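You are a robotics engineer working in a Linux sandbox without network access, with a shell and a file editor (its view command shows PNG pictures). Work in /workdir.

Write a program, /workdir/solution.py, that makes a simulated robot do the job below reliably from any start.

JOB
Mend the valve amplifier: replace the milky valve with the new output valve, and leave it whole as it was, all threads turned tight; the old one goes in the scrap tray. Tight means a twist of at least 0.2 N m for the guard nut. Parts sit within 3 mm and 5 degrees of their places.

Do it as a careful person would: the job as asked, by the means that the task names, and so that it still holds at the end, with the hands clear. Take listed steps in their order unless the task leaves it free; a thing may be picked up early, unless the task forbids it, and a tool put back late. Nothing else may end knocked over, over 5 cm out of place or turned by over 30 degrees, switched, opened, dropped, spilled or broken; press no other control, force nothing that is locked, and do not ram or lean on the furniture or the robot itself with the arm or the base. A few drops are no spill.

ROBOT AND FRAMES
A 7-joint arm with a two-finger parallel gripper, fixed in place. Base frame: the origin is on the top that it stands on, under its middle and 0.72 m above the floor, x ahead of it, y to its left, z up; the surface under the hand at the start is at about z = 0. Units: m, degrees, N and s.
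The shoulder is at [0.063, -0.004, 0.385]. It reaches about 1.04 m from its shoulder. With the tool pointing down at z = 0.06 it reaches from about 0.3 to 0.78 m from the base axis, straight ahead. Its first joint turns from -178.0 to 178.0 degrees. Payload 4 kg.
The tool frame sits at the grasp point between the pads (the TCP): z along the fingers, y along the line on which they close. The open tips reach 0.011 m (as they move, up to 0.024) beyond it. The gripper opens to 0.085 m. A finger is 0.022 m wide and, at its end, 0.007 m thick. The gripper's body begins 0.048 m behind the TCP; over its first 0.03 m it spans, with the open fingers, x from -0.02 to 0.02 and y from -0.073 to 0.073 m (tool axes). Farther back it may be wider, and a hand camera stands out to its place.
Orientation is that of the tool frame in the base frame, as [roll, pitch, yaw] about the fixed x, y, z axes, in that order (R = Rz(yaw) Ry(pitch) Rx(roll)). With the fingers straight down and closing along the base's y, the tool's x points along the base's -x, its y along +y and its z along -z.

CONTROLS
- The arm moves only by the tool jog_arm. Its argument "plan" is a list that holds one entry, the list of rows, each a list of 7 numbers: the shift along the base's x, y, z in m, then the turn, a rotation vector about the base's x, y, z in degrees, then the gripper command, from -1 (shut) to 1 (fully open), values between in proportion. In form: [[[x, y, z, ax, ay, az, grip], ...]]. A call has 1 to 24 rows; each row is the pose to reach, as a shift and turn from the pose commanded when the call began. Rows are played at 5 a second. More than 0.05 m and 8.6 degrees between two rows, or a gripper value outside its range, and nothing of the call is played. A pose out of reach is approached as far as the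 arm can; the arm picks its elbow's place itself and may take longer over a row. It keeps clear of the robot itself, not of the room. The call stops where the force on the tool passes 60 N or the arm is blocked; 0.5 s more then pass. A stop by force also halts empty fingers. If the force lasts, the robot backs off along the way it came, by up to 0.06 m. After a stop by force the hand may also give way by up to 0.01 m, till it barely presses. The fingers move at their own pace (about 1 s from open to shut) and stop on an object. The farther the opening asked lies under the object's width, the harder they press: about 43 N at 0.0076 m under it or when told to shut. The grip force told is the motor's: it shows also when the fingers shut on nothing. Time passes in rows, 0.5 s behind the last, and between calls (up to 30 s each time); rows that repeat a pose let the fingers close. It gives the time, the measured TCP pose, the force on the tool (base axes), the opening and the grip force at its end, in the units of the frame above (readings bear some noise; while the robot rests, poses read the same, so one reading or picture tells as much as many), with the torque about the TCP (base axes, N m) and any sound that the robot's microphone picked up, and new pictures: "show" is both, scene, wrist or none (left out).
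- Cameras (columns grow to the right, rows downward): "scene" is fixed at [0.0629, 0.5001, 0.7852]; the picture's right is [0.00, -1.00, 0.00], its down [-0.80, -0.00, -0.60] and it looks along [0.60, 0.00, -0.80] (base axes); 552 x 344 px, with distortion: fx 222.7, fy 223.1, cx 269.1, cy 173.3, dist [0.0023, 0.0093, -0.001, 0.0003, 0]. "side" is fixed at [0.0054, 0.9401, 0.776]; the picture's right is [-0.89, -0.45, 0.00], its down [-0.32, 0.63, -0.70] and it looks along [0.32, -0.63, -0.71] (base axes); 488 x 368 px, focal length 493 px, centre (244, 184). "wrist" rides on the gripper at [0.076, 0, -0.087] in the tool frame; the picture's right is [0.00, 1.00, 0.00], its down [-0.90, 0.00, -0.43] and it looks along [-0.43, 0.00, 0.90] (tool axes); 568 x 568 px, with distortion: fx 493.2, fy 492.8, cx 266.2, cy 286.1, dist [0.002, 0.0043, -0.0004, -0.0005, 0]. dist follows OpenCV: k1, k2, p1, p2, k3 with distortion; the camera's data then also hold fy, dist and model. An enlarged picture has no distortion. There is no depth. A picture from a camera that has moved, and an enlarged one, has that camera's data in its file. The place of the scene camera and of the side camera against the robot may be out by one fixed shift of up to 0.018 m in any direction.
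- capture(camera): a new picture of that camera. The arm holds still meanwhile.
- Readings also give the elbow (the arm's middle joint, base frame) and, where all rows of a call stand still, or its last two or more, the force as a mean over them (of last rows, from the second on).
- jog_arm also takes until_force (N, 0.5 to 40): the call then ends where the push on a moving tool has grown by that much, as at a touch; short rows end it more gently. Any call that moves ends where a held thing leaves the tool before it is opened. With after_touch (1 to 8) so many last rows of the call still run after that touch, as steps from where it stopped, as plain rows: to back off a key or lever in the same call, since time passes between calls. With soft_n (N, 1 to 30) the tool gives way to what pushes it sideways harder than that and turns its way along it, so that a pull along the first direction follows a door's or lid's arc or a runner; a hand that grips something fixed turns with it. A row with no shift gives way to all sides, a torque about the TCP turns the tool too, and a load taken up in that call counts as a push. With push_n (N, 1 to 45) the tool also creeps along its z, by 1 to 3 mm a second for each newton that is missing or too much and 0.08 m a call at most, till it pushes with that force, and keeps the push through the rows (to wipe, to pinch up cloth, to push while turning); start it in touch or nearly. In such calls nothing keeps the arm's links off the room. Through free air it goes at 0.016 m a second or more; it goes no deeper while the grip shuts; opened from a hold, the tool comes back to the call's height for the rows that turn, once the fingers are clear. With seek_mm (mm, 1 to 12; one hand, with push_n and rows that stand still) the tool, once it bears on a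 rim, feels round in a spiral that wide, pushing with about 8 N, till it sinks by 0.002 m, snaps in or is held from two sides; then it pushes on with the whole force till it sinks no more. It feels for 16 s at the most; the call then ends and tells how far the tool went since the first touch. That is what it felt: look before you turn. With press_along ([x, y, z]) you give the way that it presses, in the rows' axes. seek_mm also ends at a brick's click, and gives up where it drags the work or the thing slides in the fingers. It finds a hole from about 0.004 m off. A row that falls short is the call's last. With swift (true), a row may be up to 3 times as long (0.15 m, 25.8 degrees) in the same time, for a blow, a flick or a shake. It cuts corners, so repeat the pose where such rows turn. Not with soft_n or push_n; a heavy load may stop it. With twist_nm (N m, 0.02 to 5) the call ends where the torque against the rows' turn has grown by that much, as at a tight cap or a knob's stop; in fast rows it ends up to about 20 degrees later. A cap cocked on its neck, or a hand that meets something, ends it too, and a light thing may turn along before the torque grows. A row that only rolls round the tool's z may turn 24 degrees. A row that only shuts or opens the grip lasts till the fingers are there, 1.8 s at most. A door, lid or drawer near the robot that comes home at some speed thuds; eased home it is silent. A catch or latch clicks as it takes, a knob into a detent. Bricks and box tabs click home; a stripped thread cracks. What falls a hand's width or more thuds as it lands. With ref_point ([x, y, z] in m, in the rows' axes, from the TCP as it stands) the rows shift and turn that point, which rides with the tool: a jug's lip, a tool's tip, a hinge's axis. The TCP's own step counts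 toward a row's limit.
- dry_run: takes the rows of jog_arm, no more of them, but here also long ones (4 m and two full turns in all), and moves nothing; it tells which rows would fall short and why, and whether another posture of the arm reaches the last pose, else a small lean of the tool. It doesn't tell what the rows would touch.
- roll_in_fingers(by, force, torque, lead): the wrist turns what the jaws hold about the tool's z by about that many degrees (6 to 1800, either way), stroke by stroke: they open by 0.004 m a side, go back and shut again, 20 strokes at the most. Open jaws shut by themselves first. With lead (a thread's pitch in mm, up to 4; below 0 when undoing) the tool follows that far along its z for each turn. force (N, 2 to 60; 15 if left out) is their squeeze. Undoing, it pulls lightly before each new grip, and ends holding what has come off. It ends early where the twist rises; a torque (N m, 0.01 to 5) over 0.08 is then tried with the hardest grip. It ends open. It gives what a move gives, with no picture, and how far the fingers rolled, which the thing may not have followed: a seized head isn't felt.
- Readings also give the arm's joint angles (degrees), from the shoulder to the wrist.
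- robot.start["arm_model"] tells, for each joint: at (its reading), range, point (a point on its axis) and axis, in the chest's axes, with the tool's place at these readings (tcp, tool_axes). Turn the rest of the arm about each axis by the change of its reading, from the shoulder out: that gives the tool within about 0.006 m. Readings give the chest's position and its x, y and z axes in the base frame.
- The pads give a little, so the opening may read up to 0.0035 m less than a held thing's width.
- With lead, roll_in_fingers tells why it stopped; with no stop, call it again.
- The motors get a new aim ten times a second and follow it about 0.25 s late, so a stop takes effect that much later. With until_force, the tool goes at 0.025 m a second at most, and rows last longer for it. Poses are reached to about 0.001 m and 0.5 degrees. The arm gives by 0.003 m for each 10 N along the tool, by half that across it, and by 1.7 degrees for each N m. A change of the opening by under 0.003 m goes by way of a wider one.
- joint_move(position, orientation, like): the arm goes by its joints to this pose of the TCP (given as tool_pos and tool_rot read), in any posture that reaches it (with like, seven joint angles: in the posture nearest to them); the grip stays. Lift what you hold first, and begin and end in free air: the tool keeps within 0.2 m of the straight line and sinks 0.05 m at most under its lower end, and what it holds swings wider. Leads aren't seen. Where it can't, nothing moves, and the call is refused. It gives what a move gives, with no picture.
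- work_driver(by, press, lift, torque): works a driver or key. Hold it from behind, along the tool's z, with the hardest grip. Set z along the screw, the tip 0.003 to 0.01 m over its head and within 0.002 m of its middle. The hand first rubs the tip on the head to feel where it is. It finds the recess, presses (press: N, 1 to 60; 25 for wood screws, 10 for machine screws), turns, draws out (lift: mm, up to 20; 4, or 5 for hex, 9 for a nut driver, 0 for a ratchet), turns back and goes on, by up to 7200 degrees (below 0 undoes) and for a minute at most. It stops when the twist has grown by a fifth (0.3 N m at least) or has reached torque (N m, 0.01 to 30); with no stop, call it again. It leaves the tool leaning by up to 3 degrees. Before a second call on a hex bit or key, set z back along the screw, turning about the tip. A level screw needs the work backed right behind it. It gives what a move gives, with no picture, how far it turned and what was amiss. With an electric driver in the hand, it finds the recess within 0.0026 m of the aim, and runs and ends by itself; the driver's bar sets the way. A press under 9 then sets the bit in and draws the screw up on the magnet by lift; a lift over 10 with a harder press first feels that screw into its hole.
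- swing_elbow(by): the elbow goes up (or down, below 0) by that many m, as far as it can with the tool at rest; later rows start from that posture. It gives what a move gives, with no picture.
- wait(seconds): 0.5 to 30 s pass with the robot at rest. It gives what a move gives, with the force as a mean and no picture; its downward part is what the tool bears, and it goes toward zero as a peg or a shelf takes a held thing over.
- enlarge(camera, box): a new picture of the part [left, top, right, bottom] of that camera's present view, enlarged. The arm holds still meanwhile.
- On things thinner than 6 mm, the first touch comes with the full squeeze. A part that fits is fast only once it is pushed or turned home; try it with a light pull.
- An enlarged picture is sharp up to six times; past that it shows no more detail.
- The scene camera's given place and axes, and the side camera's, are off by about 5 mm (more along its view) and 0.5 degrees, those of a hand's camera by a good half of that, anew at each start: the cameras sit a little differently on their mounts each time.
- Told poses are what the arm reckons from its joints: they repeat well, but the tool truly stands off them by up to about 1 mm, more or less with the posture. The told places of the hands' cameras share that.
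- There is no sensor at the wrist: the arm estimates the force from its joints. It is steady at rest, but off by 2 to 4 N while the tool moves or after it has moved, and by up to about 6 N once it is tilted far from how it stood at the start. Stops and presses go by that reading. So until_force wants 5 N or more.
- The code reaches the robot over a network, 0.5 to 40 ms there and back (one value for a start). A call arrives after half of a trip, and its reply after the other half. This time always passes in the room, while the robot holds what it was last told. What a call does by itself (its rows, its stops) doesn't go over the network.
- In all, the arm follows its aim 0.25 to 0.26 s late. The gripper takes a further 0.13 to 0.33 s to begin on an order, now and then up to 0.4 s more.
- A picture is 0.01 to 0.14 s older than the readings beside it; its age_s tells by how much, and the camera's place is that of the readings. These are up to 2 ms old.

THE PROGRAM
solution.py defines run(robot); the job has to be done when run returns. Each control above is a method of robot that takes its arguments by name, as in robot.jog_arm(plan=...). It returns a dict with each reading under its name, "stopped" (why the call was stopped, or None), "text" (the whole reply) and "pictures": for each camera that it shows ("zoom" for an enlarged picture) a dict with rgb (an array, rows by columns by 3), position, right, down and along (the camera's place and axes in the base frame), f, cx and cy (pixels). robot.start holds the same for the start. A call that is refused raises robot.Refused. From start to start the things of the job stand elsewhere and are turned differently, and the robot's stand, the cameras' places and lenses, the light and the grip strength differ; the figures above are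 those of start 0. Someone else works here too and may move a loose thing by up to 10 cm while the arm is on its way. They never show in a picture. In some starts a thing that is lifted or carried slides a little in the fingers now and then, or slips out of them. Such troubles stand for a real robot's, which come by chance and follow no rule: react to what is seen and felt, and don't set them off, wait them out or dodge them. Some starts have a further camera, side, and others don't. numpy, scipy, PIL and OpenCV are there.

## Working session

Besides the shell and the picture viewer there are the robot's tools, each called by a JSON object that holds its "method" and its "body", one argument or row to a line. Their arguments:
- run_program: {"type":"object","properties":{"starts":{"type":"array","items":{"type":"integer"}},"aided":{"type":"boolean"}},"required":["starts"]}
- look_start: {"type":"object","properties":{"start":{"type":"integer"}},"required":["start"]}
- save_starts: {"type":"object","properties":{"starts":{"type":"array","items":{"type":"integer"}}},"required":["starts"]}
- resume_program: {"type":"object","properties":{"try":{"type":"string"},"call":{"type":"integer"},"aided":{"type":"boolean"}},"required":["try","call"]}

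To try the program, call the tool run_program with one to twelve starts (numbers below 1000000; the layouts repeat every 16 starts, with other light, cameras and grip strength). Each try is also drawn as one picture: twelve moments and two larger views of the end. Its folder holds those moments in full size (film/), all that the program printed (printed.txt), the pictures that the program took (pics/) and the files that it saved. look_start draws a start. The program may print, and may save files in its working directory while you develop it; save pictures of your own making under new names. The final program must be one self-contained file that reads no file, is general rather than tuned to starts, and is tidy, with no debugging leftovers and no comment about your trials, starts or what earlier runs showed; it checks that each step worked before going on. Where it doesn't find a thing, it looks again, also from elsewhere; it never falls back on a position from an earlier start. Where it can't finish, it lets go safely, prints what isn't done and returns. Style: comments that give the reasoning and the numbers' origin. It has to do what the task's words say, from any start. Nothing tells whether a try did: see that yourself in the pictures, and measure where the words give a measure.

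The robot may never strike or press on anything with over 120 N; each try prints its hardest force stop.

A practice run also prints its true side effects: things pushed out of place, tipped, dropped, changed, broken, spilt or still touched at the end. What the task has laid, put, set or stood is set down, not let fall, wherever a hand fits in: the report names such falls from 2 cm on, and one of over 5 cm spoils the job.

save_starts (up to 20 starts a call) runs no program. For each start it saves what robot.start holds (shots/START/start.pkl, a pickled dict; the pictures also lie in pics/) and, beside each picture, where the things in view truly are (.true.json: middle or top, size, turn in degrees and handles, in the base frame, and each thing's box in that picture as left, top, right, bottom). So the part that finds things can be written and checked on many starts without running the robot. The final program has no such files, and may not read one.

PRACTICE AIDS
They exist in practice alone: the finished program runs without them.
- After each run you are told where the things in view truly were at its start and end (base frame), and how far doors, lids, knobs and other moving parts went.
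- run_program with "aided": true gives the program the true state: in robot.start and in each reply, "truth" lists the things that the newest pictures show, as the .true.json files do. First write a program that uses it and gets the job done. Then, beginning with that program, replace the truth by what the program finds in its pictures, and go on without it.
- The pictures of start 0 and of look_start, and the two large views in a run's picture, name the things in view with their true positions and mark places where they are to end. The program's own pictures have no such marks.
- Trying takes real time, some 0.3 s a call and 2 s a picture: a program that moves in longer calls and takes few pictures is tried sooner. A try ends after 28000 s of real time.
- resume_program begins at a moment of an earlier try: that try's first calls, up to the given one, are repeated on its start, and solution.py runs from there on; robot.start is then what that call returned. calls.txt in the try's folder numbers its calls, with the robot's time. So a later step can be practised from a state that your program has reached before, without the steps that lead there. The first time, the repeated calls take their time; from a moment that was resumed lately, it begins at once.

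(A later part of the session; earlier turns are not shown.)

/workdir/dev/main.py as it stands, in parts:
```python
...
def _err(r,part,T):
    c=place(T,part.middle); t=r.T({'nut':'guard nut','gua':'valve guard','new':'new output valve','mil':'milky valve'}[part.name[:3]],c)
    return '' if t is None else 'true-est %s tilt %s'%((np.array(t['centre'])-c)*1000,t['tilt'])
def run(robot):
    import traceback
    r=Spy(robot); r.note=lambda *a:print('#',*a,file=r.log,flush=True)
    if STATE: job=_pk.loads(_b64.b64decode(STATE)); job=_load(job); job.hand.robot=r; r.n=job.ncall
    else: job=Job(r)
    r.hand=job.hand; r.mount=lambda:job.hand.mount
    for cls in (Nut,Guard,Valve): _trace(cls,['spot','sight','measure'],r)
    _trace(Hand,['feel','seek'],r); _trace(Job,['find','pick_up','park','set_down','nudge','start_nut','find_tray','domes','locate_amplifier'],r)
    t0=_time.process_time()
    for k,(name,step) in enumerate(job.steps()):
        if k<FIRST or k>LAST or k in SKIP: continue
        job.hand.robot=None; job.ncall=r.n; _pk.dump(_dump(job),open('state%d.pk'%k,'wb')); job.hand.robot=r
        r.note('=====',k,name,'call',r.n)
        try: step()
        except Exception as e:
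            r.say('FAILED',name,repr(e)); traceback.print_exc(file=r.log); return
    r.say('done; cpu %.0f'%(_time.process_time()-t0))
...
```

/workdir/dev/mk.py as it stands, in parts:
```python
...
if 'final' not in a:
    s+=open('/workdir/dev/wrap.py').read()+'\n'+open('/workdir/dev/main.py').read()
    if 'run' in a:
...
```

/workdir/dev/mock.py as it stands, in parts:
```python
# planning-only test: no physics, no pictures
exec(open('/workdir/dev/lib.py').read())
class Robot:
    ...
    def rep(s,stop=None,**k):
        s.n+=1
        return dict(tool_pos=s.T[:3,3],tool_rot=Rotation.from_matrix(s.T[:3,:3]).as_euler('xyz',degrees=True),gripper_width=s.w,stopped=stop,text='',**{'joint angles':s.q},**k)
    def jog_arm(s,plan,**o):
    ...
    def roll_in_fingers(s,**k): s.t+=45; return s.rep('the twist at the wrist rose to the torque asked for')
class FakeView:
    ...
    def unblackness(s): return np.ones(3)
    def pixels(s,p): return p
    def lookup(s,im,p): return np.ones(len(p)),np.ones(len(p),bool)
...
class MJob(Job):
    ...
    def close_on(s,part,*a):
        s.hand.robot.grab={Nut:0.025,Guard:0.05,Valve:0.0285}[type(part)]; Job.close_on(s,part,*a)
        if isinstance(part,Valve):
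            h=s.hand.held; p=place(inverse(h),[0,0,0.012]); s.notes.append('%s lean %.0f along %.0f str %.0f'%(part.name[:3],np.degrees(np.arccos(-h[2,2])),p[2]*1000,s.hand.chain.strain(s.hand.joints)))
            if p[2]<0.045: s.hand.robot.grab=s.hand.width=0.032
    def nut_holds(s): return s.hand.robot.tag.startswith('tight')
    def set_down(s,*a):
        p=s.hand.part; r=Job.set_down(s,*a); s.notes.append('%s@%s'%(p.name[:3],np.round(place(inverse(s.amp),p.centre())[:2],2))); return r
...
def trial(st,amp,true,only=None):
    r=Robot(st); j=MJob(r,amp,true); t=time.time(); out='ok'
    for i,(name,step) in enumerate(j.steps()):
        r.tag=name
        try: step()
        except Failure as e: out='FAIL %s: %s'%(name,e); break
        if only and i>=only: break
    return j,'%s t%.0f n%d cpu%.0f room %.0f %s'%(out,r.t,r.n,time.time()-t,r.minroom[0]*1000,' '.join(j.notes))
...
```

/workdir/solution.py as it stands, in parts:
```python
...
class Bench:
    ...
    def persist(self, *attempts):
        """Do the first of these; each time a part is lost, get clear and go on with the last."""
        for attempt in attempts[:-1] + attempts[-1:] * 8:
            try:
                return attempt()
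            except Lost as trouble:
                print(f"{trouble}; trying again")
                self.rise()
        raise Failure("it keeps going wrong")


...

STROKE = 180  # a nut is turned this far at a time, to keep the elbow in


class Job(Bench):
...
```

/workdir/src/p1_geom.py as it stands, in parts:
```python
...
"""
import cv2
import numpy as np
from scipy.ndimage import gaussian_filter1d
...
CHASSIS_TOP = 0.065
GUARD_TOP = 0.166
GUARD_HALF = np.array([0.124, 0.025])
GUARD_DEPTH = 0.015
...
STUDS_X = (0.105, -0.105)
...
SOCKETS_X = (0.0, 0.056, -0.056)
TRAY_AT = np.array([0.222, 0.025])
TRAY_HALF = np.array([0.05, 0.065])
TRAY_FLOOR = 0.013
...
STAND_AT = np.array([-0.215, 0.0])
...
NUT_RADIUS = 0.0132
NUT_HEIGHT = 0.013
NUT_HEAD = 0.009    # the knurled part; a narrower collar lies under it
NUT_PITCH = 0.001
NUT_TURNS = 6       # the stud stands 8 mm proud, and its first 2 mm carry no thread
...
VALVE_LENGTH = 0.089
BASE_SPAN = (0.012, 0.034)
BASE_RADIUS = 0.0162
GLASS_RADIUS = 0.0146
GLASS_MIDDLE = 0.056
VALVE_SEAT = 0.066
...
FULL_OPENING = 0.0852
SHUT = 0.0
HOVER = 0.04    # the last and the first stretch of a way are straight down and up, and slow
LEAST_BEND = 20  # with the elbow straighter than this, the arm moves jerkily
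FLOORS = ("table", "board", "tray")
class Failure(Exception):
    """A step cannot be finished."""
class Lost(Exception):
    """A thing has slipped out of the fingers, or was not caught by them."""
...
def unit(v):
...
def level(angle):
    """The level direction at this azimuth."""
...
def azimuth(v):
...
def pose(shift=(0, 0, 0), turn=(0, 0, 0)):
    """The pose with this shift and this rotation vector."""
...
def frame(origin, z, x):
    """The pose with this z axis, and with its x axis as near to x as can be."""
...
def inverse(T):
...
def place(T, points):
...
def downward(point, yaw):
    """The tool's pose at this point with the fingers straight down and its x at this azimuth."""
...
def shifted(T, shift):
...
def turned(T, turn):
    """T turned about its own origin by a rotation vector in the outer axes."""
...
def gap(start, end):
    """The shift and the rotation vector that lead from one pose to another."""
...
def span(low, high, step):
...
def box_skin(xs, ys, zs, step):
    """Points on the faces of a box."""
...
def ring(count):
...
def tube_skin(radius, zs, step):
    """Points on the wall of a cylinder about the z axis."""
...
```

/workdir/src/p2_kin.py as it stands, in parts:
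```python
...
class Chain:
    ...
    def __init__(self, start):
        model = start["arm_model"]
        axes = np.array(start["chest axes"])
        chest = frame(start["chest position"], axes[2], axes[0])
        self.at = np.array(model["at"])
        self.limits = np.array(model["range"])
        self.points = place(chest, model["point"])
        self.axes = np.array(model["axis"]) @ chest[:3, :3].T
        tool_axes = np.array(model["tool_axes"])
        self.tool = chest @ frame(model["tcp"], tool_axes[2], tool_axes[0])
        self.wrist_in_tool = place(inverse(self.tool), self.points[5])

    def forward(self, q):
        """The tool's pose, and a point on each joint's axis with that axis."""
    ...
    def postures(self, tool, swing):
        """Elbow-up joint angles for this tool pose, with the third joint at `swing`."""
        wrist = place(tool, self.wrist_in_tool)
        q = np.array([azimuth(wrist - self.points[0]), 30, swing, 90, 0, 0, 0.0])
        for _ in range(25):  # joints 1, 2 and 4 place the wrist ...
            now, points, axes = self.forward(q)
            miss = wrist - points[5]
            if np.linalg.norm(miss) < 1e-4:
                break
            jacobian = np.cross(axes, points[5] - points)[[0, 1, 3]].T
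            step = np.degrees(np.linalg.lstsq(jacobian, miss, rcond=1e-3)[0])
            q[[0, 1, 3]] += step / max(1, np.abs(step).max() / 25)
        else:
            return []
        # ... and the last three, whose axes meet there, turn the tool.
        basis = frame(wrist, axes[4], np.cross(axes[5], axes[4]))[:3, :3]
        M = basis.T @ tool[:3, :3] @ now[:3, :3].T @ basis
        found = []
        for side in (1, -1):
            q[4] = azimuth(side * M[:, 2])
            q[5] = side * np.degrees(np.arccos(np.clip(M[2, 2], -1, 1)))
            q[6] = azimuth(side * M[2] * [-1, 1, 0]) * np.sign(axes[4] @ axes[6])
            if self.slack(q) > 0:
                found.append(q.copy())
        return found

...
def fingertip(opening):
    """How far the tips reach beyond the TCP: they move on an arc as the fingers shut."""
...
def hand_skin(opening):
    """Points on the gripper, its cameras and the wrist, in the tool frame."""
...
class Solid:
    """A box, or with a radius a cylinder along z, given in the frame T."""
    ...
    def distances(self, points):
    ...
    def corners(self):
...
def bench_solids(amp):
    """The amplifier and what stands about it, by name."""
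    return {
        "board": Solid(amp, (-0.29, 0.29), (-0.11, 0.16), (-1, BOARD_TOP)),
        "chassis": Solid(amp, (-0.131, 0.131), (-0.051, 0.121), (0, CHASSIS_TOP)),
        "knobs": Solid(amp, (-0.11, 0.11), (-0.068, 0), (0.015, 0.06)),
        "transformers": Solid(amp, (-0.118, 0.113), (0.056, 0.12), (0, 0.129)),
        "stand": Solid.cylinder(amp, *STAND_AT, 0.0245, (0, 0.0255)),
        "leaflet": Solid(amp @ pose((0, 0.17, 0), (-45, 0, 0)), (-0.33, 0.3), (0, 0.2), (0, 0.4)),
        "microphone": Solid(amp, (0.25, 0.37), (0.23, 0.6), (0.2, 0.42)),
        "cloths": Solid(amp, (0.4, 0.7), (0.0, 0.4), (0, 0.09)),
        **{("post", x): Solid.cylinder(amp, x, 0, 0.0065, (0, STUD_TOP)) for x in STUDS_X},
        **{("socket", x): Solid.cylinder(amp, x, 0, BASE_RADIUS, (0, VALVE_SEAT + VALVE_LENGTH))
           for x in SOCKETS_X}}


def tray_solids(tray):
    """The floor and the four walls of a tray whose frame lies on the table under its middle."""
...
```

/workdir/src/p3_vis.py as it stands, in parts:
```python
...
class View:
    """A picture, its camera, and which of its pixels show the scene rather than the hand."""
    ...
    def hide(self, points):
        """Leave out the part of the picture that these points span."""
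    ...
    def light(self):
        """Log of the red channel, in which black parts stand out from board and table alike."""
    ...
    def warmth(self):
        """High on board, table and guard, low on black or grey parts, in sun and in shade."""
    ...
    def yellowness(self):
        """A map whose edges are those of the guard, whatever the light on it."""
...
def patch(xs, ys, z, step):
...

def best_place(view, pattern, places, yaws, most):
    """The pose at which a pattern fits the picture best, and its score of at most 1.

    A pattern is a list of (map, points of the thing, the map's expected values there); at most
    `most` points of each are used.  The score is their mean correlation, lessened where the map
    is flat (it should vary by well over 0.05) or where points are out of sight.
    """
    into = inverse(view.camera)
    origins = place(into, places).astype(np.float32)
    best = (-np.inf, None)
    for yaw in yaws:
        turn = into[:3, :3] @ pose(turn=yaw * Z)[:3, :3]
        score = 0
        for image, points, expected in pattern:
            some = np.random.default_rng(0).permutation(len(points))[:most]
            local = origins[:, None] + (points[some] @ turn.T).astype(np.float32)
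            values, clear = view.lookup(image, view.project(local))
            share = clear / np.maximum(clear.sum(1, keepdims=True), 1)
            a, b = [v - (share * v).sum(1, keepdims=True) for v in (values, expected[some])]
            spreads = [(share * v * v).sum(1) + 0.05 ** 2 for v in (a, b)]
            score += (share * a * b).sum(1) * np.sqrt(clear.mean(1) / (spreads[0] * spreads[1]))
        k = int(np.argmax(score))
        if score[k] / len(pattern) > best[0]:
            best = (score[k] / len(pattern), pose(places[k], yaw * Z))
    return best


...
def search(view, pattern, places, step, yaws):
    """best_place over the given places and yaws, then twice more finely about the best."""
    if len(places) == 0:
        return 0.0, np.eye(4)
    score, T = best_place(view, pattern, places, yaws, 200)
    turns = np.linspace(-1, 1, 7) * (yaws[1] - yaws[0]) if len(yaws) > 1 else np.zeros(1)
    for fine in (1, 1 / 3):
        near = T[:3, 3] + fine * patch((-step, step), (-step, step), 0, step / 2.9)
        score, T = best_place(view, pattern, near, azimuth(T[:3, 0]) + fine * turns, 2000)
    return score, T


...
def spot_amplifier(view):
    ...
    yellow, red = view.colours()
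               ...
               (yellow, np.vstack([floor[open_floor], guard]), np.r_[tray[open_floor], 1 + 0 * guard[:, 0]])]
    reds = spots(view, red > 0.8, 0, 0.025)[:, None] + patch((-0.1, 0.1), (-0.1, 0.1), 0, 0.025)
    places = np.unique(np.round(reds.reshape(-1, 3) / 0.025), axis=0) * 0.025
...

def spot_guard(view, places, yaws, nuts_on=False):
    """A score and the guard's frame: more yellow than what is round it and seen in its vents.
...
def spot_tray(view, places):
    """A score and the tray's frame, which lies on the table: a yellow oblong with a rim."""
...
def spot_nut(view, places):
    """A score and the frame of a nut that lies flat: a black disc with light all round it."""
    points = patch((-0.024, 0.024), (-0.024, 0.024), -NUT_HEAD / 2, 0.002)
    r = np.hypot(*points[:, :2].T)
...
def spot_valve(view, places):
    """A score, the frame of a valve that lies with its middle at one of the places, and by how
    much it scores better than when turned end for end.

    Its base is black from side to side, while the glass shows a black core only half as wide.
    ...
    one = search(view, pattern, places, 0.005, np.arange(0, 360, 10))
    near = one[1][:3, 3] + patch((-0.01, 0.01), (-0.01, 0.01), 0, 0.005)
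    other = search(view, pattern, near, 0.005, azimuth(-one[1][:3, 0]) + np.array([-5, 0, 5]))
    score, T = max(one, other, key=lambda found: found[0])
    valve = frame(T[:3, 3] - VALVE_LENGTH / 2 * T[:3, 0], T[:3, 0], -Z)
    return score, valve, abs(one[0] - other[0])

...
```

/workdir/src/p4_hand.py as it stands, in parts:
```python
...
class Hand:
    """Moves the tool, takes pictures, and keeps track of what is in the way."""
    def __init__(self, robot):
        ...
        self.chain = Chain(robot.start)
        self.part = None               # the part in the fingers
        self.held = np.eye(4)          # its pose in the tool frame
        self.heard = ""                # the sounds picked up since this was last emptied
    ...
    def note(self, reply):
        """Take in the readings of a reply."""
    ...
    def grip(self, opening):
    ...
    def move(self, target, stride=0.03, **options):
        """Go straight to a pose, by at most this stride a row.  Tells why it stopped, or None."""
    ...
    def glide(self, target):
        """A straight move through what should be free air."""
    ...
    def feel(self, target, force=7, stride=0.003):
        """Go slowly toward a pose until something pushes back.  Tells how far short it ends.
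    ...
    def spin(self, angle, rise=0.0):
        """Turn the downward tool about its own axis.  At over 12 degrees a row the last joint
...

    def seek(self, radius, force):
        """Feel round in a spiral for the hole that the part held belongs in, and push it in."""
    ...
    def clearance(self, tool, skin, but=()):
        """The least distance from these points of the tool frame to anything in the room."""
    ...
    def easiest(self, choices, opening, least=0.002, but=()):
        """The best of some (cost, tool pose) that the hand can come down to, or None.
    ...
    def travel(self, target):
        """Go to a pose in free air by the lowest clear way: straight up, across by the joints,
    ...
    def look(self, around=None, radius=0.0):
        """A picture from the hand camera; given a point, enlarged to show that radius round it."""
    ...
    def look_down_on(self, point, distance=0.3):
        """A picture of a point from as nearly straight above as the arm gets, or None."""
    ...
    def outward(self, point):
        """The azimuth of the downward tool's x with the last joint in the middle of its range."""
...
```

```bash
cd /workdir && cat > src/p5_parts.py <<'E'
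# ---------------------------------------------------------------- the loose parts

class Part:
    """A loose part: where it was last known to be, and how it is found and gripped.

    Each kind of part tells:
        skin, middle   points on it and its middle, in its own frame
        rest           how high that frame lies over what the part lies on
        opening        how far the fingers open for it
        widths         between which widths they read when they hold it
        sure           the score that a spot must pass to be this part
        parking        where it is best laid aside, in the amplifier's frame
    """

    def __init__(self, name, at):
        self.name = name
        self.pose = at              # where it last lay
        self.near = self.centre()   # where it last was, lying or carried
        self.astray = False         # whether it has to be looked for

    def centre(self):
        return place(self.pose, self.middle)

    def solid(self):
        return Solid(self.pose, *zip(self.skin.min(0), self.skin.max(0)))

    def lying(self, point, yaw):
        """Its pose when it lies on this point."""
        return pose(point + self.rest * Z, yaw * Z)

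    def measure(self, hand):
        """Its pose in the tool frame, as far as the hand camera can tell it."""
        return hand.held


class Nut(Part):
    skin = tube_skin(NUT_RADIUS, (-NUT_HEIGHT, 0), 0.006)
    middle = -NUT_HEIGHT / 2 * Z
    rest = NUT_HEIGHT
    opening = 0.036
    widths = (0.022, 0.028)
    sure = 0.75
    parking = (-0.22, -0.2, 0)
    grip_height = fingertip(0.026) - NUT_HEAD - 0.0005  # the pads just cover the knurled head

    def __init__(self, name, seat):
        super().__init__(name, seat)
        self.seat = seat    # its pose when it is fully home
        self.undone = 0     # how many turns it is from there, or None when it is off its thread

    def yaws(self, along, outward):
        return outward + np.array([0, 180])

    def spot(self, view, places):
        return spot_nut(view, places)

    def sight(self, hand):
        """Its pose as seen from just above the grasp, or None if it isn't there."""
        view = hand.look(self.centre(), 0.04)
        score, rough = spot_nut(view, self.pose[:3, 3] + square(0.012, 0.004))
        if score < self.sure:
            return None
        seen, _, _ = fit([view], [view.unblackness()], nut_outline, rough,
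                         (0.003, 0.003, 0, 0, 0, 0), (0.003, 0.002, 0.001, 0.0007))
        return shifted(self.pose, gap(self.pose, seen)[0])

    def grasps(self):
        return [(0, downward(self.pose[:3, 3] + self.grip_height * Z, yaw))
                for yaw in range(0, 360, 15)]


class Guard(Part):
    skin = box_skin(*np.outer(GUARD_HALF, [-1, 1]), (-GUARD_DEPTH, 0), 0.01)
    middle = -GUARD_DEPTH / 2 * Z
    rest = GUARD_DEPTH
    opening = 0.068
    widths = (0.046, 0.053)
    sure = 0.55
    parking = (-0.02, -0.18, 0)
    grip_height = fingertip(0.05) - GUARD_DEPTH + 0.003  # the tips end 3 mm above its edges

    def yaws(self, along, outward):
        return along + np.array([0, 180])

    def spot(self, view, places):
        score, T = spot_guard(view, places, np.arange(0, 180, 10))
        return score, T if T[:3, 0] @ self.pose[:3, 0] > 0 else turned(T, 180 * Z)

    def fit(self, view, guess, spread):
        """Its pose from its edges, or None if too few of them are where they should be."""
        T, _, share = fit([view], [-view.yellowness()], guard_outline, guess, spread,
                          (0.006, 0.004, 0.003, 0.002, 0.0012, 0.001))
        return T if share > 0.45 else None

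    def sight(self, hand):
        return self.fit(hand.look(), self.pose, (0.005, 0.005, 0.002, 1, 2, 2))

    def measure(self, hand):
        seen = self.fit(hand.look(), hand.tool @ hand.held, (0.005, 0.001, 0.003, 0.5, 4, 0.5))
        return hand.held if seen is None else inverse(hand.tool) @ seen

    def grasps(self):
        return [(0, self.pose @ frame(self.grip_height * Z, -Z, side * X)) for side in (1, -1)]


class Valve(Part):
    skin = np.vstack([tube_skin(0.01, (0, BASE_SPAN[0]), 0.006),
                      tube_skin(BASE_RADIUS, (BASE_SPAN[0], VALVE_LENGTH), 0.006)])
    middle = VALVE_LENGTH / 2 * Z
    rest = (BASE_RADIUS + GLASS_RADIUS) / 2
    opening = 0.039
    widths = (0.026, 0.034)
    sure = 0.55
    parking = (-0.12, -0.26, 0)

    def lying(self, point, yaw):
        return frame(point + self.rest * Z - VALVE_LENGTH / 2 * level(yaw), level(yaw), -Z)

    def yaws(self, along, outward):
        return outward + np.array([180, 135, 225, 100, 260])

    def spot(self, view, places):
        return spot_valve(view, places)

    def sight(self, hand):
        score, seen = spot_valve(hand.look(), self.centre() + square(0.012, 0.004))
        return seen if score > self.sure and seen[:3, 2] @ self.pose[:3, 2] > 0.95 else None

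    def measure(self, hand):
        guess = hand.tool @ hand.held
        view = hand.look(place(guess, 0.03 * Z), 0.045)
        seen, _, share = fit([view], [view.warmth()], valve_outline, guess,
                             (0.004, 0.001, 0.006, 0.5, 5, 0),
                             (0.008, 0.005, 0.003, 0.002, 0.001, 0.0007))
        if share < 0.4:
            return hand.held
        # The picture tells the place along the axis well, but the depth between the pads only
        # to 3 mm and the lean to 3 degrees; within that, the grasp tells them better.
        shift, turn = gap(np.eye(4), inverse(guess) @ seen)
        if abs(shift[0]) < 0.003 and abs(turn[1]) < 3:
            return hand.held @ pose(shift[2] * Z)
        return inverse(hand.tool) @ seen

    @staticmethod
    def grasp(lean, along=GLASS_MIDDLE, roll=0):
        """The tool's pose in the valve's frame: it comes along x, `lean` degrees off the valve's
        axis, with the camera over the base, and the tips' lowest corner 11 mm past the axis.
        Rolled about that axis one tip goes lower, so then they go less deep."""
        c, s, _ = level(lean)
        depth = 0.011 - 0.02 * abs(level(roll)[1])
        back = fingertip(0.03) * s + 0.011 * abs(c) - depth
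        return pose(turn=roll * Z) @ frame((along + back * c / s) * Z - back * X,
                                           s * X - c * Z, -s * Z - c * X)

    def grasps(self):
        """First those across the glass, with which it goes between the other valves and lies
        flat in the tray; then any that lifts it, to lay it down where such a grasp fits."""
        good = [(3 * abs(lean - 70) + 3 * abs(roll) + 3000 * abs(along - GLASS_MIDDLE),
                 self.pose @ self.grasp(lean, along, roll))
                for lean, roll, along in product((60, 65, 70, 80), (0, 10, -10),
                                                 (0.05, GLASS_MIDDLE, 0.064))]
        ends = (np.eye(4), pose(VALVE_LENGTH * Z, 180 * X))
        other = [(200 + abs(lean - 90) + 3 * abs(roll) + 1000 * abs(along - VALVE_LENGTH / 2),
                  self.pose @ end @ self.grasp(lean, along, roll))
                 for lean, roll, along, end in product(range(45, 121, 15), range(-20, 21, 10),
                                                       span(0.022, 0.067, 0.012), ends)]
        return good + other


E
cat > src/p6_job.py <<'E'
# ---------------------------------------------------------------- handling any part

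class Bench:
    """Finds the amplifier, and finds, picks up and lays down loose parts about it."""

    def __init__(self, robot):
        self.hand = Hand(robot)
        self.amp = np.eye(4)    # the amplifier's frame
        self.front = None       # a picture of the table in front of it

    def settle_amplifier(self, amp):
        self.amp = amp
        self.hand.solids.update(bench_solids(amp))

    def settle(self, part, at):
        """Note where a part lies."""
        part.pose, part.astray = at, False
        part.near = part.centre()
        self.hand.solids[part.name] = part.solid()

    # ---- finding

    def views_of_room(self):
        """The pictures of the start, then pictures from high over the table all round."""
        robot = self.hand.robot
        yield [View(picture) for picture in robot.start["pictures"].values()]
        for side in (0, 45, -45, 80, -90):
            with suppress(Failure):
                self.hand.travel(downward(0.5 * level(side) + 0.5 * Z, side))
            yield [self.hand.look(), View(robot.capture(camera="scene")["pictures"]["scene"])]

    def locate_amplifier(self):
        """Find it roughly, then exactly by its guard.  Seeing the guard from three sides also
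        tells how the hand camera sits on its mount."""
        hand = self.hand
        for views in self.views_of_room():
            score, amp = max(map(spot_amplifier, views), key=lambda found: found[0])
            if score < 0.45:
                continue
            self.settle_amplifier(amp)
            view = hand.look_down_on(place(amp, GUARD_TOP * Z), 0.32)
            if view is None:
                continue
            places = place(amp, square(0.05, 0.004) + GUARD_TOP * Z)
            score, guard = spot_guard(view, places, azimuth(amp[:3, 0]) + np.arange(-8, 9, 2), True)
            if score < 0.6:
                continue
            self.settle_amplifier(shifted(guard, -GUARD_TOP * Z))
            views = [view]
            for side in azimuth(guard[:3, 0]) + np.array([90, 180, 270]):
                tool = downward(guard[:3, 3] + 0.105 * Z + 0.02 * level(side), side)
                if hand.easiest([(0, tool)], FULL_OPENING) is not None:
                    hand.travel(tool)
                    views.append(hand.look())
            guard, mount, share = fit(
                views, [-view.yellowness() for view in views], guard_outline, guard,
                (0.005, 0.005, 0, 0, 0, 1), (0.005, 0.004, 0.003, 0.002, 0.0012, 0.001),
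                mount_spread=(0.003, 0.003, 0.004, 0.4, 0.4, 0.4))
            if share > 0.5:
                hand.mount = mount
                return self.settle_amplifier(shifted(guard, -GUARD_TOP * Z))
        raise Failure("the amplifier is nowhere to be seen")

    def resting_places(self, centre, radius, floors):
        """A grid of points round a centre, each on whichever of these floors lies under it."""
        points = centre * [1, 1, 0] + square(radius, 0.006)
        for solid in (self.hand.solids[name] for name in floors if name in self.hand.solids):
            over = solid.distances(points * [1, 1, 0] + (solid.top - 0.001) * Z) < 0
            points[over, 2] = np.maximum(points[over, 2], solid.top)
        return points

    def survey(self, near, floors, but=()):
        """Pictures from above a point, then from ever farther round it, with the other known
        things left out; with each, the resting places that it shows, the nearest first."""
        for centre in near * [1, 1, 0] + np.vstack([np.zeros(3), 0.15 * ring(6), 0.35 * ring(10)]):
            view = self.hand.look_down_on(centre)
            if view is None:
                continue
            for name, solid in self.hand.solids.items():
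                if name not in (*floors, *but) and solid.top < 0.2:
                    view.hide(solid.corners())
            for radius in (0.03, 0.15):
                places = self.resting_places(centre, radius, floors)
                yield view, places[view.lookup(view.clear, view.pixels(places))[1]]

    def find(self, part):
        """Look for a part.  One that has fallen from above the amplifier may lie on it."""
        self.hand.solids.pop(part.name, None)
        floors = FLOORS + ("chassis", "guard") * bool(part.near[2] > CHASSIS_TOP)
        for view, places in self.survey(part.near, floors):
            score, seen = part.spot(view, places + part.rest * Z)
            if score > part.sure:
                return self.settle(part, seen)
        raise Failure(f"the {part.name} is nowhere to be seen")

    # ---- picking up

    def close_on(self, part, opening=SHUT):
        """Shut the fingers on a part.  Raises Lost, with them open, unless they read its width."""
        hand = self.hand
        hand.grip(opening)
        if not part.widths[0] < hand.width < part.widths[1]:
            hand.grip(part.opening)
            raise Lost(f"the fingers missed the {part.name}")
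        # The pads draw it into the plane midway between them.
        x, _, z, origin = (inverse(hand.tool) @ part.pose)[:3].T
        across = np.cross(Y, z)
        hand.held = frame(origin * [1, 0, 1], z * [1, 0, 1], across if across @ x > 0 else -across)
        hand.part = part
        hand.solids.pop(part.name, None)

    def reach_for(self, part, grasp):
        """Come down on a grasp and shut the fingers.  Raises Lost if the part isn't there."""
        if self.hand.feel(grasp) > 0.004:
            raise Lost(f"the fingers landed on something by the {part.name}")
        self.close_on(part)

    def take_hold(self, part):
        """Grip a part that lies loose.  Since it may have been moved, it is looked at once more
        from just above the grasp, and looked for if it isn't there."""
        hand = self.hand
        for _ in range(8):
            if part.astray:
                self.find(part)
            grasp = hand.easiest(part.grasps(), part.opening, but=(part.name,))
            if grasp is None:
                self.nudge(part)
                continue
            hand.grip(part.opening)
            hand.travel(shifted(grasp, HOVER * Z))
            seen = part.sight(hand)
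            if seen is None:
                part.astray = True
                continue
            grasp = seen @ inverse(part.pose) @ grasp
            self.settle(part, seen)
            if hand.easiest([(0, grasp)], part.opening, 0, (part.name,)) is not None:
                hand.glide(shifted(grasp, HOVER * Z))
                return self.reach_for(part, grasp)
        raise Failure(f"the fingers can't get at the {part.name}")

    def rise(self):
        """Go straight up out of a tight place."""
        if self.hand.feel(shifted(self.hand.aim, HOVER * Z), force=15, stride=0.005) > 0.01:
            raise Failure("the hand is caught")

    def rake(self, part, way, length):
        """The pose from which the shut fingers can push a part this way and this far, with
        nothing in their way or the part's, to where there is a grasp; or None."""
        hand, but = self.hand, (part.name, *FLOORS)
        stroke = [pose(s * way) for s in span(0, length, 0.02)]
        grasps = [(cost, stroke[-1] @ grasp) for cost, grasp in part.grasps()]
        if (min(hand.clearance(T @ part.pose, part.skin, but) for T in stroke[1:]) < 0.002
                or hand.easiest(grasps, part.opening, 0.012, but[:1]) is None):
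            return None
        rear = part.centre() - np.ptp(place(part.pose, part.skin) @ way) / 2 * way
        rear[2] = place(part.pose, part.skin)[:, 2].min() + 0.007
        skin, across, choices = hand_skin(SHUT), np.cross(Z, way), []
        for lean, side, face, aside in product((5, 15, 25), range(0, 360, 45), (1, -1), (0, 1, -1)):
            tool = frame(rear - RUN_UP * way + 0.004 * aside * across,
                         place(pose(turn=lean * level(side)), -Z), face * across)
            tool = tool @ pose(-fingertip(SHUT) * Z)
            room = min(hand.clearance(T @ tool, skin, but) for T in stroke + [pose((length + 0.02) * way)])
            if room > 0.003:
                choices.append((lean + 10 * abs(aside) + 1e4 * max(0, 0.01 - room), tool))
        return hand.easiest(choices, SHUT)

    def nudge(self, part):
        """Push a part that the fingers can't get round to where they can."""
        hand = self.hand
        ways = [unit(way * [1, 1, 0]) for axis in part.pose[:3, 2::-1].T if abs(axis[2]) < 0.5
                for way in (axis, -axis)]
        for length, way in product((0.04, 0.07, 0.1), ways):
            tool = self.rake(part, way, length)
            if tool is not None:
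                hand.grip(SHUT)
                hand.travel(shifted(tool, HOVER * Z))
                if hand.feel(tool) < 0.004:
                    # The fingers' backs stand about 15 mm ahead of their middle.
                    hand.feel(shifted(tool, (RUN_UP - 0.015 + length) * way), force=8)
                    hand.glide(shifted(hand.aim, -0.012 * way))
                self.rise()
                part.near, part.astray = part.centre() + length * way, True
                return
        raise Failure(f"the fingers can't get at the {part.name}")

    # ---- laying down

    def open_hand(self, at):
        """Let go of the part held, which rests at this pose."""
        hand = self.hand
        part, hand.part = hand.part, None
        self.settle(part, at)
        hand.grip(part.opening)

    def set_down(self, tool):
        """Lower the part held until it rests, and let go.  Tells whether the place was free."""
        hand = self.hand
        lying = tool @ hand.held
        hand.travel(shifted(tool, HOVER * Z))
        hand.held = hand.part.measure(hand)
        if hand.easiest([(0, lying @ inverse(hand.held))], hand.part.opening) is not None:
            tool = lying @ inverse(hand.held)  # it may have slid in the fingers
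            hand.glide(shifted(tool, HOVER * Z))
        free = hand.feel(shifted(tool, -0.02 * Z)) < 0.02 + 0.015
        if free:
            self.open_hand(lying)
        self.rise()
        return free

    def park(self):
        """Lay the part held on bare table in front of the board, well away from the rest."""
        hand, part = self.hand, self.hand.part
        wanted = place(self.amp, part.parking)
        image = self.front.unblackness()
        least = np.median(image) - 0.7  # shade takes off up to 0.4, a thing or the floor over 1
        choices = []
        for point, yaw in product(place(self.amp, patch((-0.32, 0.12), (-0.32, -0.14), 0, 0.02)),
                                  part.yaws(azimuth(self.amp[:3, 0]), hand.outward(wanted))):
            lying = part.lying(point, yaw)
            values, clear = self.front.lookup(image, self.front.pixels(place(lying, 1.2 * part.skin)))
            bare = clear.all() and values.min() > least
            if bare and hand.clearance(lying, part.skin, ("table",)) > 0.025:
                choices.append((1000 * np.linalg.norm(point - wanted), lying @ inverse(hand.held)))
        for _ in range(4):
            tool = hand.easiest(choices, part.opening, least=0.015)
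            if tool is None:
                break
            if self.set_down(tool):
                return
            choices = [c for c in choices if np.linalg.norm(gap(c[1], tool)[0]) > 0.06]
        raise Failure(f"there is no free place for the {part.name}")

    def persist(self, attempt, *arguments):
        """Do something; each time its part is lost, get clear and begin it again."""
        for _ in range(10):
            try:
                return attempt(*arguments)
            except Lost as trouble:
                print(f"Trying again: {trouble}.")
                self.rise()
        raise Failure("it keeps going wrong")


# ---------------------------------------------------------------- the job

class Job(Bench):
    """The steps of the repair."""

    def __init__(self, robot):
        super().__init__(robot)
        self.nuts = []
        self.guard = self.old = self.new = None
        self.home = None    # the guard's pose on its studs
        self.tray = None    # the scrap tray's frame
        self.socket = None  # a valve's pose in the milky one's socket

    def take_stock(self):
        """Find all that the job needs before anything is taken apart."""
        self.locate_amplifier()
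        self.home = self.amp @ pose(GUARD_TOP * Z)
        self.guard = Guard("guard", self.home)
        self.nuts = [Nut(name, self.home @ pose((x, 0, NUT_HEIGHT)))
                     for name, x in zip(("first nut", "second nut"), STUDS_X)]
        for part in (*self.nuts, self.guard):
            self.settle(part, part.pose)
        self.settle_tray(self.amp @ pose((*TRAY_AT, 0)))
        self.new = Valve("new valve", self.amp @ pose((*STAND_AT, 0)))  # the search begins here
        self.find(self.new)
        self.front = self.hand.look_down_on(place(self.amp, (-0.1, -0.19, 0)), 0.42)
        if self.front is None:
            raise Failure("the table in front of the amplifier is out of reach")

    # ---- nuts

    def over_stud(self, nut, turn):
        """Bring the hand over a nut's stud, turned this far from the middle of its range.  Gives
        the tool's pose for the nut when it is fully home."""
        hand, top = self.hand, nut.seat[:3, 3]
        tool = downward(top + nut.grip_height * Z, hand.outward(top))
        hand.travel(shifted(tool, HOVER * Z))
        hand.spin(turn)
        return turned(tool, turn * Z)

    def stroke(self, nut, angle):
        """Turn the nut held, following its thread; a positive angle undoes it."""
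        self.hand.spin(angle, NUT_PITCH * angle / 360)
        nut.undone += angle / 360

    def regrip(self, nut, angle, opening=SHUT):
        """Let go of a nut on its thread, turn the hand back by this angle, and grip it again."""
        self.open_hand(shifted(nut.seat, nut.undone * NUT_PITCH * Z))
        self.hand.spin(angle, nut.pose[2, 3] + nut.grip_height - self.hand.aim[2, 3])
        self.close_on(nut, opening)

    def nut_holds(self):
        """Pull lightly on the nut held.  If it isn't on its thread, it comes 12 mm up."""
        before = self.hand.aim
        if self.hand.feel(shifted(before, 0.012 * Z), force=6, stride=0.002) < 0.006:
            return False
        self.hand.move(before)
        return True

    def unscrew(self, nut):
        self.hand.grip(nut.opening)
        home = self.over_stud(nut, -STROKE / 2)
        self.reach_for(nut, shifted(home, nut.undone * NUT_PITCH * Z))
        for _ in range(2 * NUT_TURNS * 360 // STROKE):
            self.stroke(nut, STROKE)
            if nut.undone >= NUT_TURNS:
                nut.undone = None
                if not self.nut_holds():
                    return
                nut.undone = NUT_TURNS - STROKE / 360
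            self.regrip(nut, -STROKE)
        raise Failure(f"the {nut.name} doesn't come off")

    def lift_nut(self, nut):
        if nut.undone is None:
            self.take_hold(nut)
        else:
            self.unscrew(nut)
        self.rise()

    def take_off_nut(self, k):
        self.lift_nut(self.nuts[k])
        self.park()

    def start_nut(self, nut):
        """Set the nut held on its stud and give it a first stroke.  Tells whether it took."""
        hand = self.hand
        self.over_stud(nut, STROKE / 2)
        entry = shifted(nut.seat, NUT_TURNS * NUT_PITCH * Z)
        tool = shifted(hand.aim, gap(hand.aim @ hand.held, entry)[0])
        # It drops onto the stud from up to 1 mm off; it is least sure to be central along the pads.
        for x, y in 0.0013 * np.array([(0, 0), (1, 0), (-1, 0), (0, 1), (0, -1), (2, 0), (-2, 0)]):
            hand.glide(shifted(tool @ pose((x, y, 0)), 0.01 * Z))
            hand.feel(shifted(tool @ pose((x, y, 0)), -0.008 * Z), force=6, stride=0.002)
            hand.move(shifted(hand.aim, -0.0015 * Z))  # the arm gives: this presses with 5 N
            hand.spin(-STROKE, -NUT_PITCH * STROKE / 360)
            hand.move(shifted(hand.aim, 0.0015 * Z))
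            if self.nut_holds():
                nut.undone = NUT_TURNS - STROKE / 360
                return True
            hand.spin(STROKE)
        return False

    def tighten(self, nut):
        """Turn a nut that is nearly home till it resists.  The torque reading may be 0.15 N m
        out, so twice the 0.2 N m that counts as tight is asked."""
        hand = self.hand
        self.open_hand(nut.seat)
        hand.spin(STROKE / 2)
        for _ in range(3):
            if "rose to the torque" in hand.roll(by=720, force=20, torque=0.4, lead=1000 * NUT_PITCH):
                nut.undone = 0
                return
        raise Failure(f"the {nut.name} doesn't get tight")

    def put_on_nut(self, k):
        nut = self.nuts[k]
        self.lift_nut(nut)
        if not self.start_nut(nut):
            self.rise()
            self.park()
            raise Lost(f"the {nut.name} didn't take on its thread")
        while nut.undone > 1:  # all but the last turn, with a light grip that can't strip the thread
            self.regrip(nut, STROKE, 0.02)
            self.stroke(nut, -STROKE)
        self.tighten(nut)
        self.rise()

    # ---- guard

    def take_off_guard(self):
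        """Its place is noted as the camera sees it from the grasp, as it will again at the end."""
        hand, guard = self.hand, self.guard
        self.take_hold(guard)
        hand.held = guard.measure(hand)
        shift, turn = gap(self.home, hand.tool @ hand.held)
        if np.linalg.norm(shift) < 0.003 and np.linalg.norm(turn) < 2:
            self.home = hand.tool @ hand.held
        self.rise()
        self.park()

    def put_on_guard(self):
        hand, guard = self.hand, self.guard
        self.take_hold(guard)
        self.rise()
        ends = [(0, T @ inverse(hand.held)) for T in (self.home, turned(self.home, 180 * Z))]
        tool = hand.easiest(ends, guard.opening)
        if tool is None:
            raise Failure("the guard's place is out of reach")
        home = tool @ hand.held
        hand.travel(shifted(tool, HOVER * Z))
        for _ in range(6):
            hand.held = guard.measure(hand)
            tool = home @ inverse(hand.held)
            hand.glide(shifted(tool, 0.02 * Z))
            # On the studs' tips it stands 8 mm or more too high.
            if hand.feel(shifted(tool, -0.005 * Z)) > 0.005 + 0.003:
                hand.seek(0.003, 10)
            if hand.tool[2, 3] < tool[2, 3] + 0.003:
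                self.open_hand(home)
                self.rise()
                seen = guard.sight(hand)
                if seen is None or np.linalg.norm(gap(seen, home)[0]) > 0.004:
                    raise Lost("the guard doesn't sit in its place")
                return
            hand.glide(shifted(hand.aim, 0.015 * Z))
        self.park()
        raise Lost("the guard didn't go over its studs")

    # ---- valves

    def domes(self):
        """How light the top of what stands in each socket is."""
        height = VALVE_SEAT + VALVE_LENGTH
        view = self.hand.look_down_on(place(self.amp, height * Z), 0.2)
        if view is None:
            raise Failure("the valves can't be seen")
        top = square(0.007, 0.001) + (height - 0.002) * Z
        return {x: np.median(view.lookup(view.light(), view.pixels(place(self.amp, top + x * X)))[0])
                for x in SOCKETS_X}

    def find_milky_valve(self):
        """A sound valve has a dark mirror in its dome; where air has got in, that turns white."""
        domes = self.domes()
        x = max(domes, key=domes.get)
        if domes[x] < sorted(domes.values())[1] + 0.3:
            raise Failure("no valve looks milky")
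        self.socket = self.amp @ pose((x, 0, VALVE_SEAT), 90 * Z)
        self.old = Valve("milky valve", self.socket)
        del self.hand.solids["valve", x]
        self.settle(self.old, self.socket)

    def at_socket(self, valve, held):
        """The tool's pose with a valve, held so, home in the socket; None if there is no room.
        The hand comes from the front, between the other two valves."""
        seats = [(abs(yaw), turned(self.socket, yaw * Z) @ inverse(held)) for yaw in range(-10, 11, 5)]
        return self.hand.easiest(seats, valve.opening, 0.001, (valve.name,))

    def pull(self, valve):
        hand = self.hand
        self.settle(valve, self.socket)
        grasp = self.at_socket(valve, inverse(Valve.grasp(70)))
        if grasp is None:
            raise Failure("the socket is out of reach")
        hand.grip(valve.opening)
        hand.travel(shifted(grasp, (HOVER + 0.02) * Z))
        try:
            self.reach_for(valve, grasp)
        except Lost:
            valve.near, valve.astray = valve.near - 0.04 * self.amp[:3, 1], True
            raise
        hand.move(shifted(hand.aim, 0.025 * Z), 0.002, until_force=35)  # it takes some 12 N
        if hand.tool[2, 3] < grasp[2, 3] + 0.015:
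            raise Failure(f"the {valve.name} doesn't come out")

    def lift_valve(self, valve):
        """A valve that was last in or over the socket is felt for there first."""
        if np.linalg.norm((valve.near - self.socket[:3, 3])[:2]) < 0.015:
            self.pull(valve)
        else:
            self.take_hold(valve)
        self.rise()

    def settle_tray(self, tray):
        self.tray = tray
        self.hand.solids.update(tray_solids(tray))

    def find_tray(self):
        for view, places in self.survey(self.tray[:3, 3], FLOORS, (*tray_solids(self.tray), self.old.name)):
            score, tray = spot_tray(view, places * [1, 1, 0])
            if score > 0.7:
                return self.settle_tray(tray)
        raise Failure("the scrap tray is nowhere to be seen")

    def scrap_milky_valve(self):
        hand, valve = self.hand, self.old
        self.lift_valve(valve)
        lyings = [valve.lying(place(self.tray, TRAY_FLOOR * Z), yaw) for yaw in range(0, 360, 15)]
        tool = hand.easiest([(0, T @ inverse(hand.held)) for T in lyings
                             if hand.clearance(T, valve.skin, FLOORS) > 0.006], valve.opening)
        if tool is None or not self.set_down(tool):
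            self.park()
        self.find_tray()
        self.find(valve)
        if (np.abs(place(inverse(self.tray), valve.centre())[:2]) > TRAY_HALF).any():
            raise Lost("the milky valve isn't in the tray")

    def plug_in_new_valve(self):
        hand, valve = self.hand, self.new
        self.lift_valve(valve)
        hand.held = valve.measure(hand)
        tool = self.at_socket(valve, hand.held)
        if tool is None or hand.width > 2 * GLASS_RADIUS + 0.001:
            self.park()
            raise Lost("the new valve has to be gripped another way")
        hand.travel(shifted(tool, (HOVER + 0.02) * Z))
        hand.held = valve.measure(hand)
        tool = self.at_socket(valve, hand.held)
        if tool is not None:
            hand.glide(shifted(tool, HOVER * Z))
            hand.heard = ""
            # On top of the socket it stands 12 mm high; in it, 4 mm, till some 13 N snap it home.
            if hand.feel(shifted(tool, -0.005 * Z)) > 0.005 + 0.008:
                hand.seek(0.006, 20)
            if "snap" not in hand.heard:
                hand.move(shifted(hand.aim, -0.012 * Z), 0.001, until_force=22)
            if "snap" in hand.heard:
                hand.move(shifted(hand.aim, (hand.tool[2, 3] - hand.aim[2, 3]) * Z))
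                self.open_hand(self.socket)
                return self.rise()
        self.rise()
        self.park()
        raise Lost("the new valve didn't snap into its socket")

    # ---- the whole

    def withdraw(self):
        """Leave the hand high over the amplifier, clear of everything."""
        self.hand.look_down_on(place(self.amp, GUARD_TOP * Z), 0.32)

    def give_up(self):
        """Lay the part held aside, or else let go of it where it rests, and get the hand clear."""
        hand = self.hand
        troubles = (Failure, Lost, hand.robot.Refused)
        with suppress(*troubles):
            if hand.part is not None:
                self.rise()
                self.park()
        with suppress(*troubles):
            if hand.part is not None:
                hand.feel(shifted(hand.aim, -hand.aim[2, 3] * Z))
                self.open_hand(hand.tool @ hand.held)
        with suppress(*troubles):
            self.rise()
            self.withdraw()

    def steps(self):
        """The order is that of the leaflet behind the amplifier."""
        return [("find the amplifier and the new valve", self.take_stock),
                ("take off the first nut", partial(self.take_off_nut, 0)),
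                ("take off the second nut", partial(self.take_off_nut, 1)),
                ("take off the guard", self.take_off_guard),
                ("find the milky valve", self.find_milky_valve),
                ("find the scrap tray", self.find_tray),
                ("put the milky valve in the scrap tray", self.scrap_milky_valve),
                ("plug in the new valve", self.plug_in_new_valve),
                ("put the guard back", self.put_on_guard),
                ("tighten the second nut", partial(self.put_on_nut, 1)),
                ("tighten the first nut", partial(self.put_on_nut, 0)),
                ("withdraw the hand", self.withdraw)]


def run(robot):
    job = Job(robot)
    steps = job.steps()
    for k, (name, step) in enumerate(steps):
        try:
            job.persist(step)
        except (Failure, Lost, robot.Refused) as trouble:
            print(f"Could not {name}: {trouble}.")
            print("Not done:", "; ".join(name for name, _ in steps[k:]))
            return job.give_up()
    print("The amplifier is mended.")
E
python3 - <<'E'
def sub(p,*pairs):
    p='/workdir/'+p; s=open(p).read()
    for a,b in pairs:
        assert s.count(a)==1,(p,a,s.count(a)); s=s.replace(a,b)
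    open(p,'w').write(s)
sub('src/p6_job.py',("def persist(self, attempt, *arguments):","def persist(self, attempt):"),("attempt(*arguments)","attempt()"))
sub('src/p1_geom.py',('import cv2\n','from contextlib import suppress\nfrom functools import partial\nfrom itertools import product\n\nimport cv2\n'),
 ('LEAST_BEND =','STROKE = 180    # a nut is turned this far at a time, to keep the elbow in\nRUN_UP = 0.03   # the fingers come down this far behind a part that they are to push\nLEAST_BEND ='))
sub('src/p2_kin.py',('("socket", x)','("valve", x)'),
 ('''        self.wrist_in_tool = place(inverse(self.tool), self.points[5])
''','''        self.wrist_in_tool = place(inverse(self.tool), self.points[5])
        self.reach = np.linalg.norm(np.diff(self.points[[1, 3, 5]], axis=0), axis=1).sum()
'''),
 ('''        q = np.array([azimuth(wrist''','''        if np.linalg.norm(wrist - self.points[1]) > self.reach:
            return []
        q = np.array([azimuth(wrist'''))
sub('src/p3_vis.py',('''def best_place(''','''def square(half, step):
    return patch((-half, half), (-half, half), 0, step)


def best_place('''),
 ('fine * patch((-step, step), (-step, step), 0, step / 2.9)','fine * square(step, step / 2.9)'),
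 ('patch((-0.1, 0.1), (-0.1, 0.1), 0, 0.025)','square(0.1, 0.025)'),
 ('patch((-0.024, 0.024), (-0.024, 0.024), -NUT_HEAD / 2, 0.002)','square(0.024, 0.002) - NUT_HEAD / 2 * Z'),
 ('patch((-0.01, 0.01), (-0.01, 0.01), 0, 0.005)','square(0.01, 0.005)'),
 ('''    """A score, the frame of a valve that lies with its middle at one of the places, and by how
    much it scores better than when turned end for end.
''','''    """A score and the frame of a valve that lies with its middle at one of the places.
'''),
 ('''    valve = frame(T[:3, 3] - VALVE_LENGTH / 2 * T[:3, 0], T[:3, 0], -Z)
    return score, valve, abs(one[0] - other[0])''','''    return score, frame(T[:3, 3] - VALVE_LENGTH / 2 * T[:3, 0], T[:3, 0], -Z)'''))
sub('src/p4_hand.py',('''                self.part = None
''','''                self.part, part.astray = None, True
'''),
('''    def seek(self''','''    def roll(self, **options):
        """Turn what lies between the fingers stroke by stroke.  Tells what came of it."""
        reply = self.note(self.robot.roll_in_fingers(**options))
        self.aim, self.opening = self.tool, self.width
        return reply["text"]

    def seek(self'''))
sub('dev/mock.py',("return dict(tool_pos=s.T[:3,3],tool_rot=Rotation.from_matrix(s.T[:3,:3]).as_euler('xyz',degrees=True),gripper_width=s.w,stopped=stop,text='',","return dict(tool_pos=s.T[:3,3],tool_rot=Rotation.from_matrix(s.T[:3,:3]).as_euler('xyz',degrees=True),gripper_width=s.w,stopped=stop,text=stop or '',"),
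 ("try: step()","try: j.persist(step)"),
 ("    def nut_holds(s)","    def nudge(s,part):\n        Job.nudge(s,part); d=part.near-part.centre(); s.notes.append('NUDGE%s'%np.round(d@s.amp[:3,:3],2)); part.pose=shifted(part.pose,d)\n    def nut_holds(s)"),
 ("s.hand.robot.grab={Nut","s.hand.robot.grab={Nut"),
 ("    def set_down(s,*a):","    def open_hand(s,*a):\n        s.hand.robot.grab=0; Job.open_hand(s,*a)\n    def set_down(s,*a):"))
sub('dev/main.py',("try: step()","try: job.persist(step)"),("'pick_up','park'","'take_hold','park'"),("part.name[:3]]","part.name.split()[-1][:3] if 'nut' in part.name else part.name[:3]]"))
E
grep -n "rose to" runs/017_start0/log.txt | cut -c1-500
(python3 dev/mock.py 15 0 > /tmp/a.txt 2>&1 & python3 dev/mock.py 1 6 > /tmp/b.txt 2>&1; wait; cat /tmp/a.txt /tmp/b.txt)
```

```text
406:332 roll_ t748 {by: 720,force: 20,torque: 0.4,lead: 1.0} | [290.6,495.4,195.3] [179.8,0.1,31.9] F [-1.03,-1.59,-0.14] Mz -0.01 w 0.0372 0.1 [66,44,1,82,-1,55,-33] fingers rolled: 381.0 strokes: 5 stopped: the twist at the wrist rose to the torque asked for
476:393 roll_ t918 {by: 720,force: 20,torque: 0.4,lead: 1.0} | [291.0,285.0,197.3] [179.9,-0.1,-22.9] F [-0.1,-0.7,1.71] Mz 0.04 w 0.0372 0.1 [63,26,16,119,-12,36,-62] fingers rolled: 419.0 strokes: 5 stopped: the twist at the wrist rose to the torque asked for
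15 0 ok t825 n337 cpu36 room 105 fir@[-0.2 -0.2] sec@[-0.14 -0.2 ] gua@[ 0.04 -0.18] mil lean 70 along 57 str 26 mil@[0.22 0.02] NUDGE[ 0.   -0.07  0.  ] new lean 70 along 57 str 17
Trying again: the new valve has to be gripped another way.
15 180 ok t853 n352 cpu44 room 97 fir@[-0.2 -0.2] sec@[-0.14 -0.2 ] gua@[ 0.04 -0.18] mil lean 70 along 57 str 26 mil@[0.22 0.02] NUDGE[ 0.   -0.07  0.  ] new lean 105 along 21 str 14 new@[-0.12 -0.28] new lean 70 along 57 str 21
0 0 ok t800 n323 cpu25 room 48 fir@[-0.22 -0.2 ] sec@[-0.16 -0.16] gua@[ 0.02 -0.18] mil lean 70 along 57 str 51 mil@[0.22 0.03] new lean 70 along 57 str 16
0 180 ok t810 n329 cpu26 room 44 fir@[-0.22 -0.2 ] sec@[-0.16 -0.16] gua@[ 0.02 -0.18] mil lean 70 along 57 str 51 mil@[0.22 0.03] new lean 80 along 57 str 41
Trying again: the new valve has to be gripped another way.
1 0 ok t842 n347 cpu27 room 85 fir@[-0.2 -0.2] sec@[-0.14 -0.2 ] gua@[ 0.04 -0.18] mil lean 70 along 57 str 24 mil@[0.22 0.02] new lean 120 along 42 str 18 new@[-0.1  -0.28] new lean 70 along 57 str 20
1 180 ok t796 n322 cpu22 room 98 fir@[-0.2 -0.2] sec@[-0.14 -0.2 ] gua@[ 0.04 -0.18] mil lean 70 along 57 str 24 mil@[0.22 0.02] new lean 70 along 59 str 12
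6 0 ok t797 n323 cpu26 room 44 fir@[-0.2  -0.18] sec@[-0.14 -0.16] gua@[ 0.04 -0.16] mil lean 70 along 57 str 58 mil@[0.22 0.02] new lean 70 along 57 str 2
Trying again: the new valve has to be gripped another way.
6 180 ok t842 n347 cpu32 room 44 fir@[-0.2  -0.18] sec@[-0.14 -0.16] gua@[ 0.04 -0.16] mil lean 70 along 57 str 58 mil@[0.22 0.02] new lean 105 along 32 str 1 new@[-0.12 -0.26] new lean 70 along 57 str 84
```

```bash
cd /workdir && python3 dev/mk.py
```

```text
1753 lines
```

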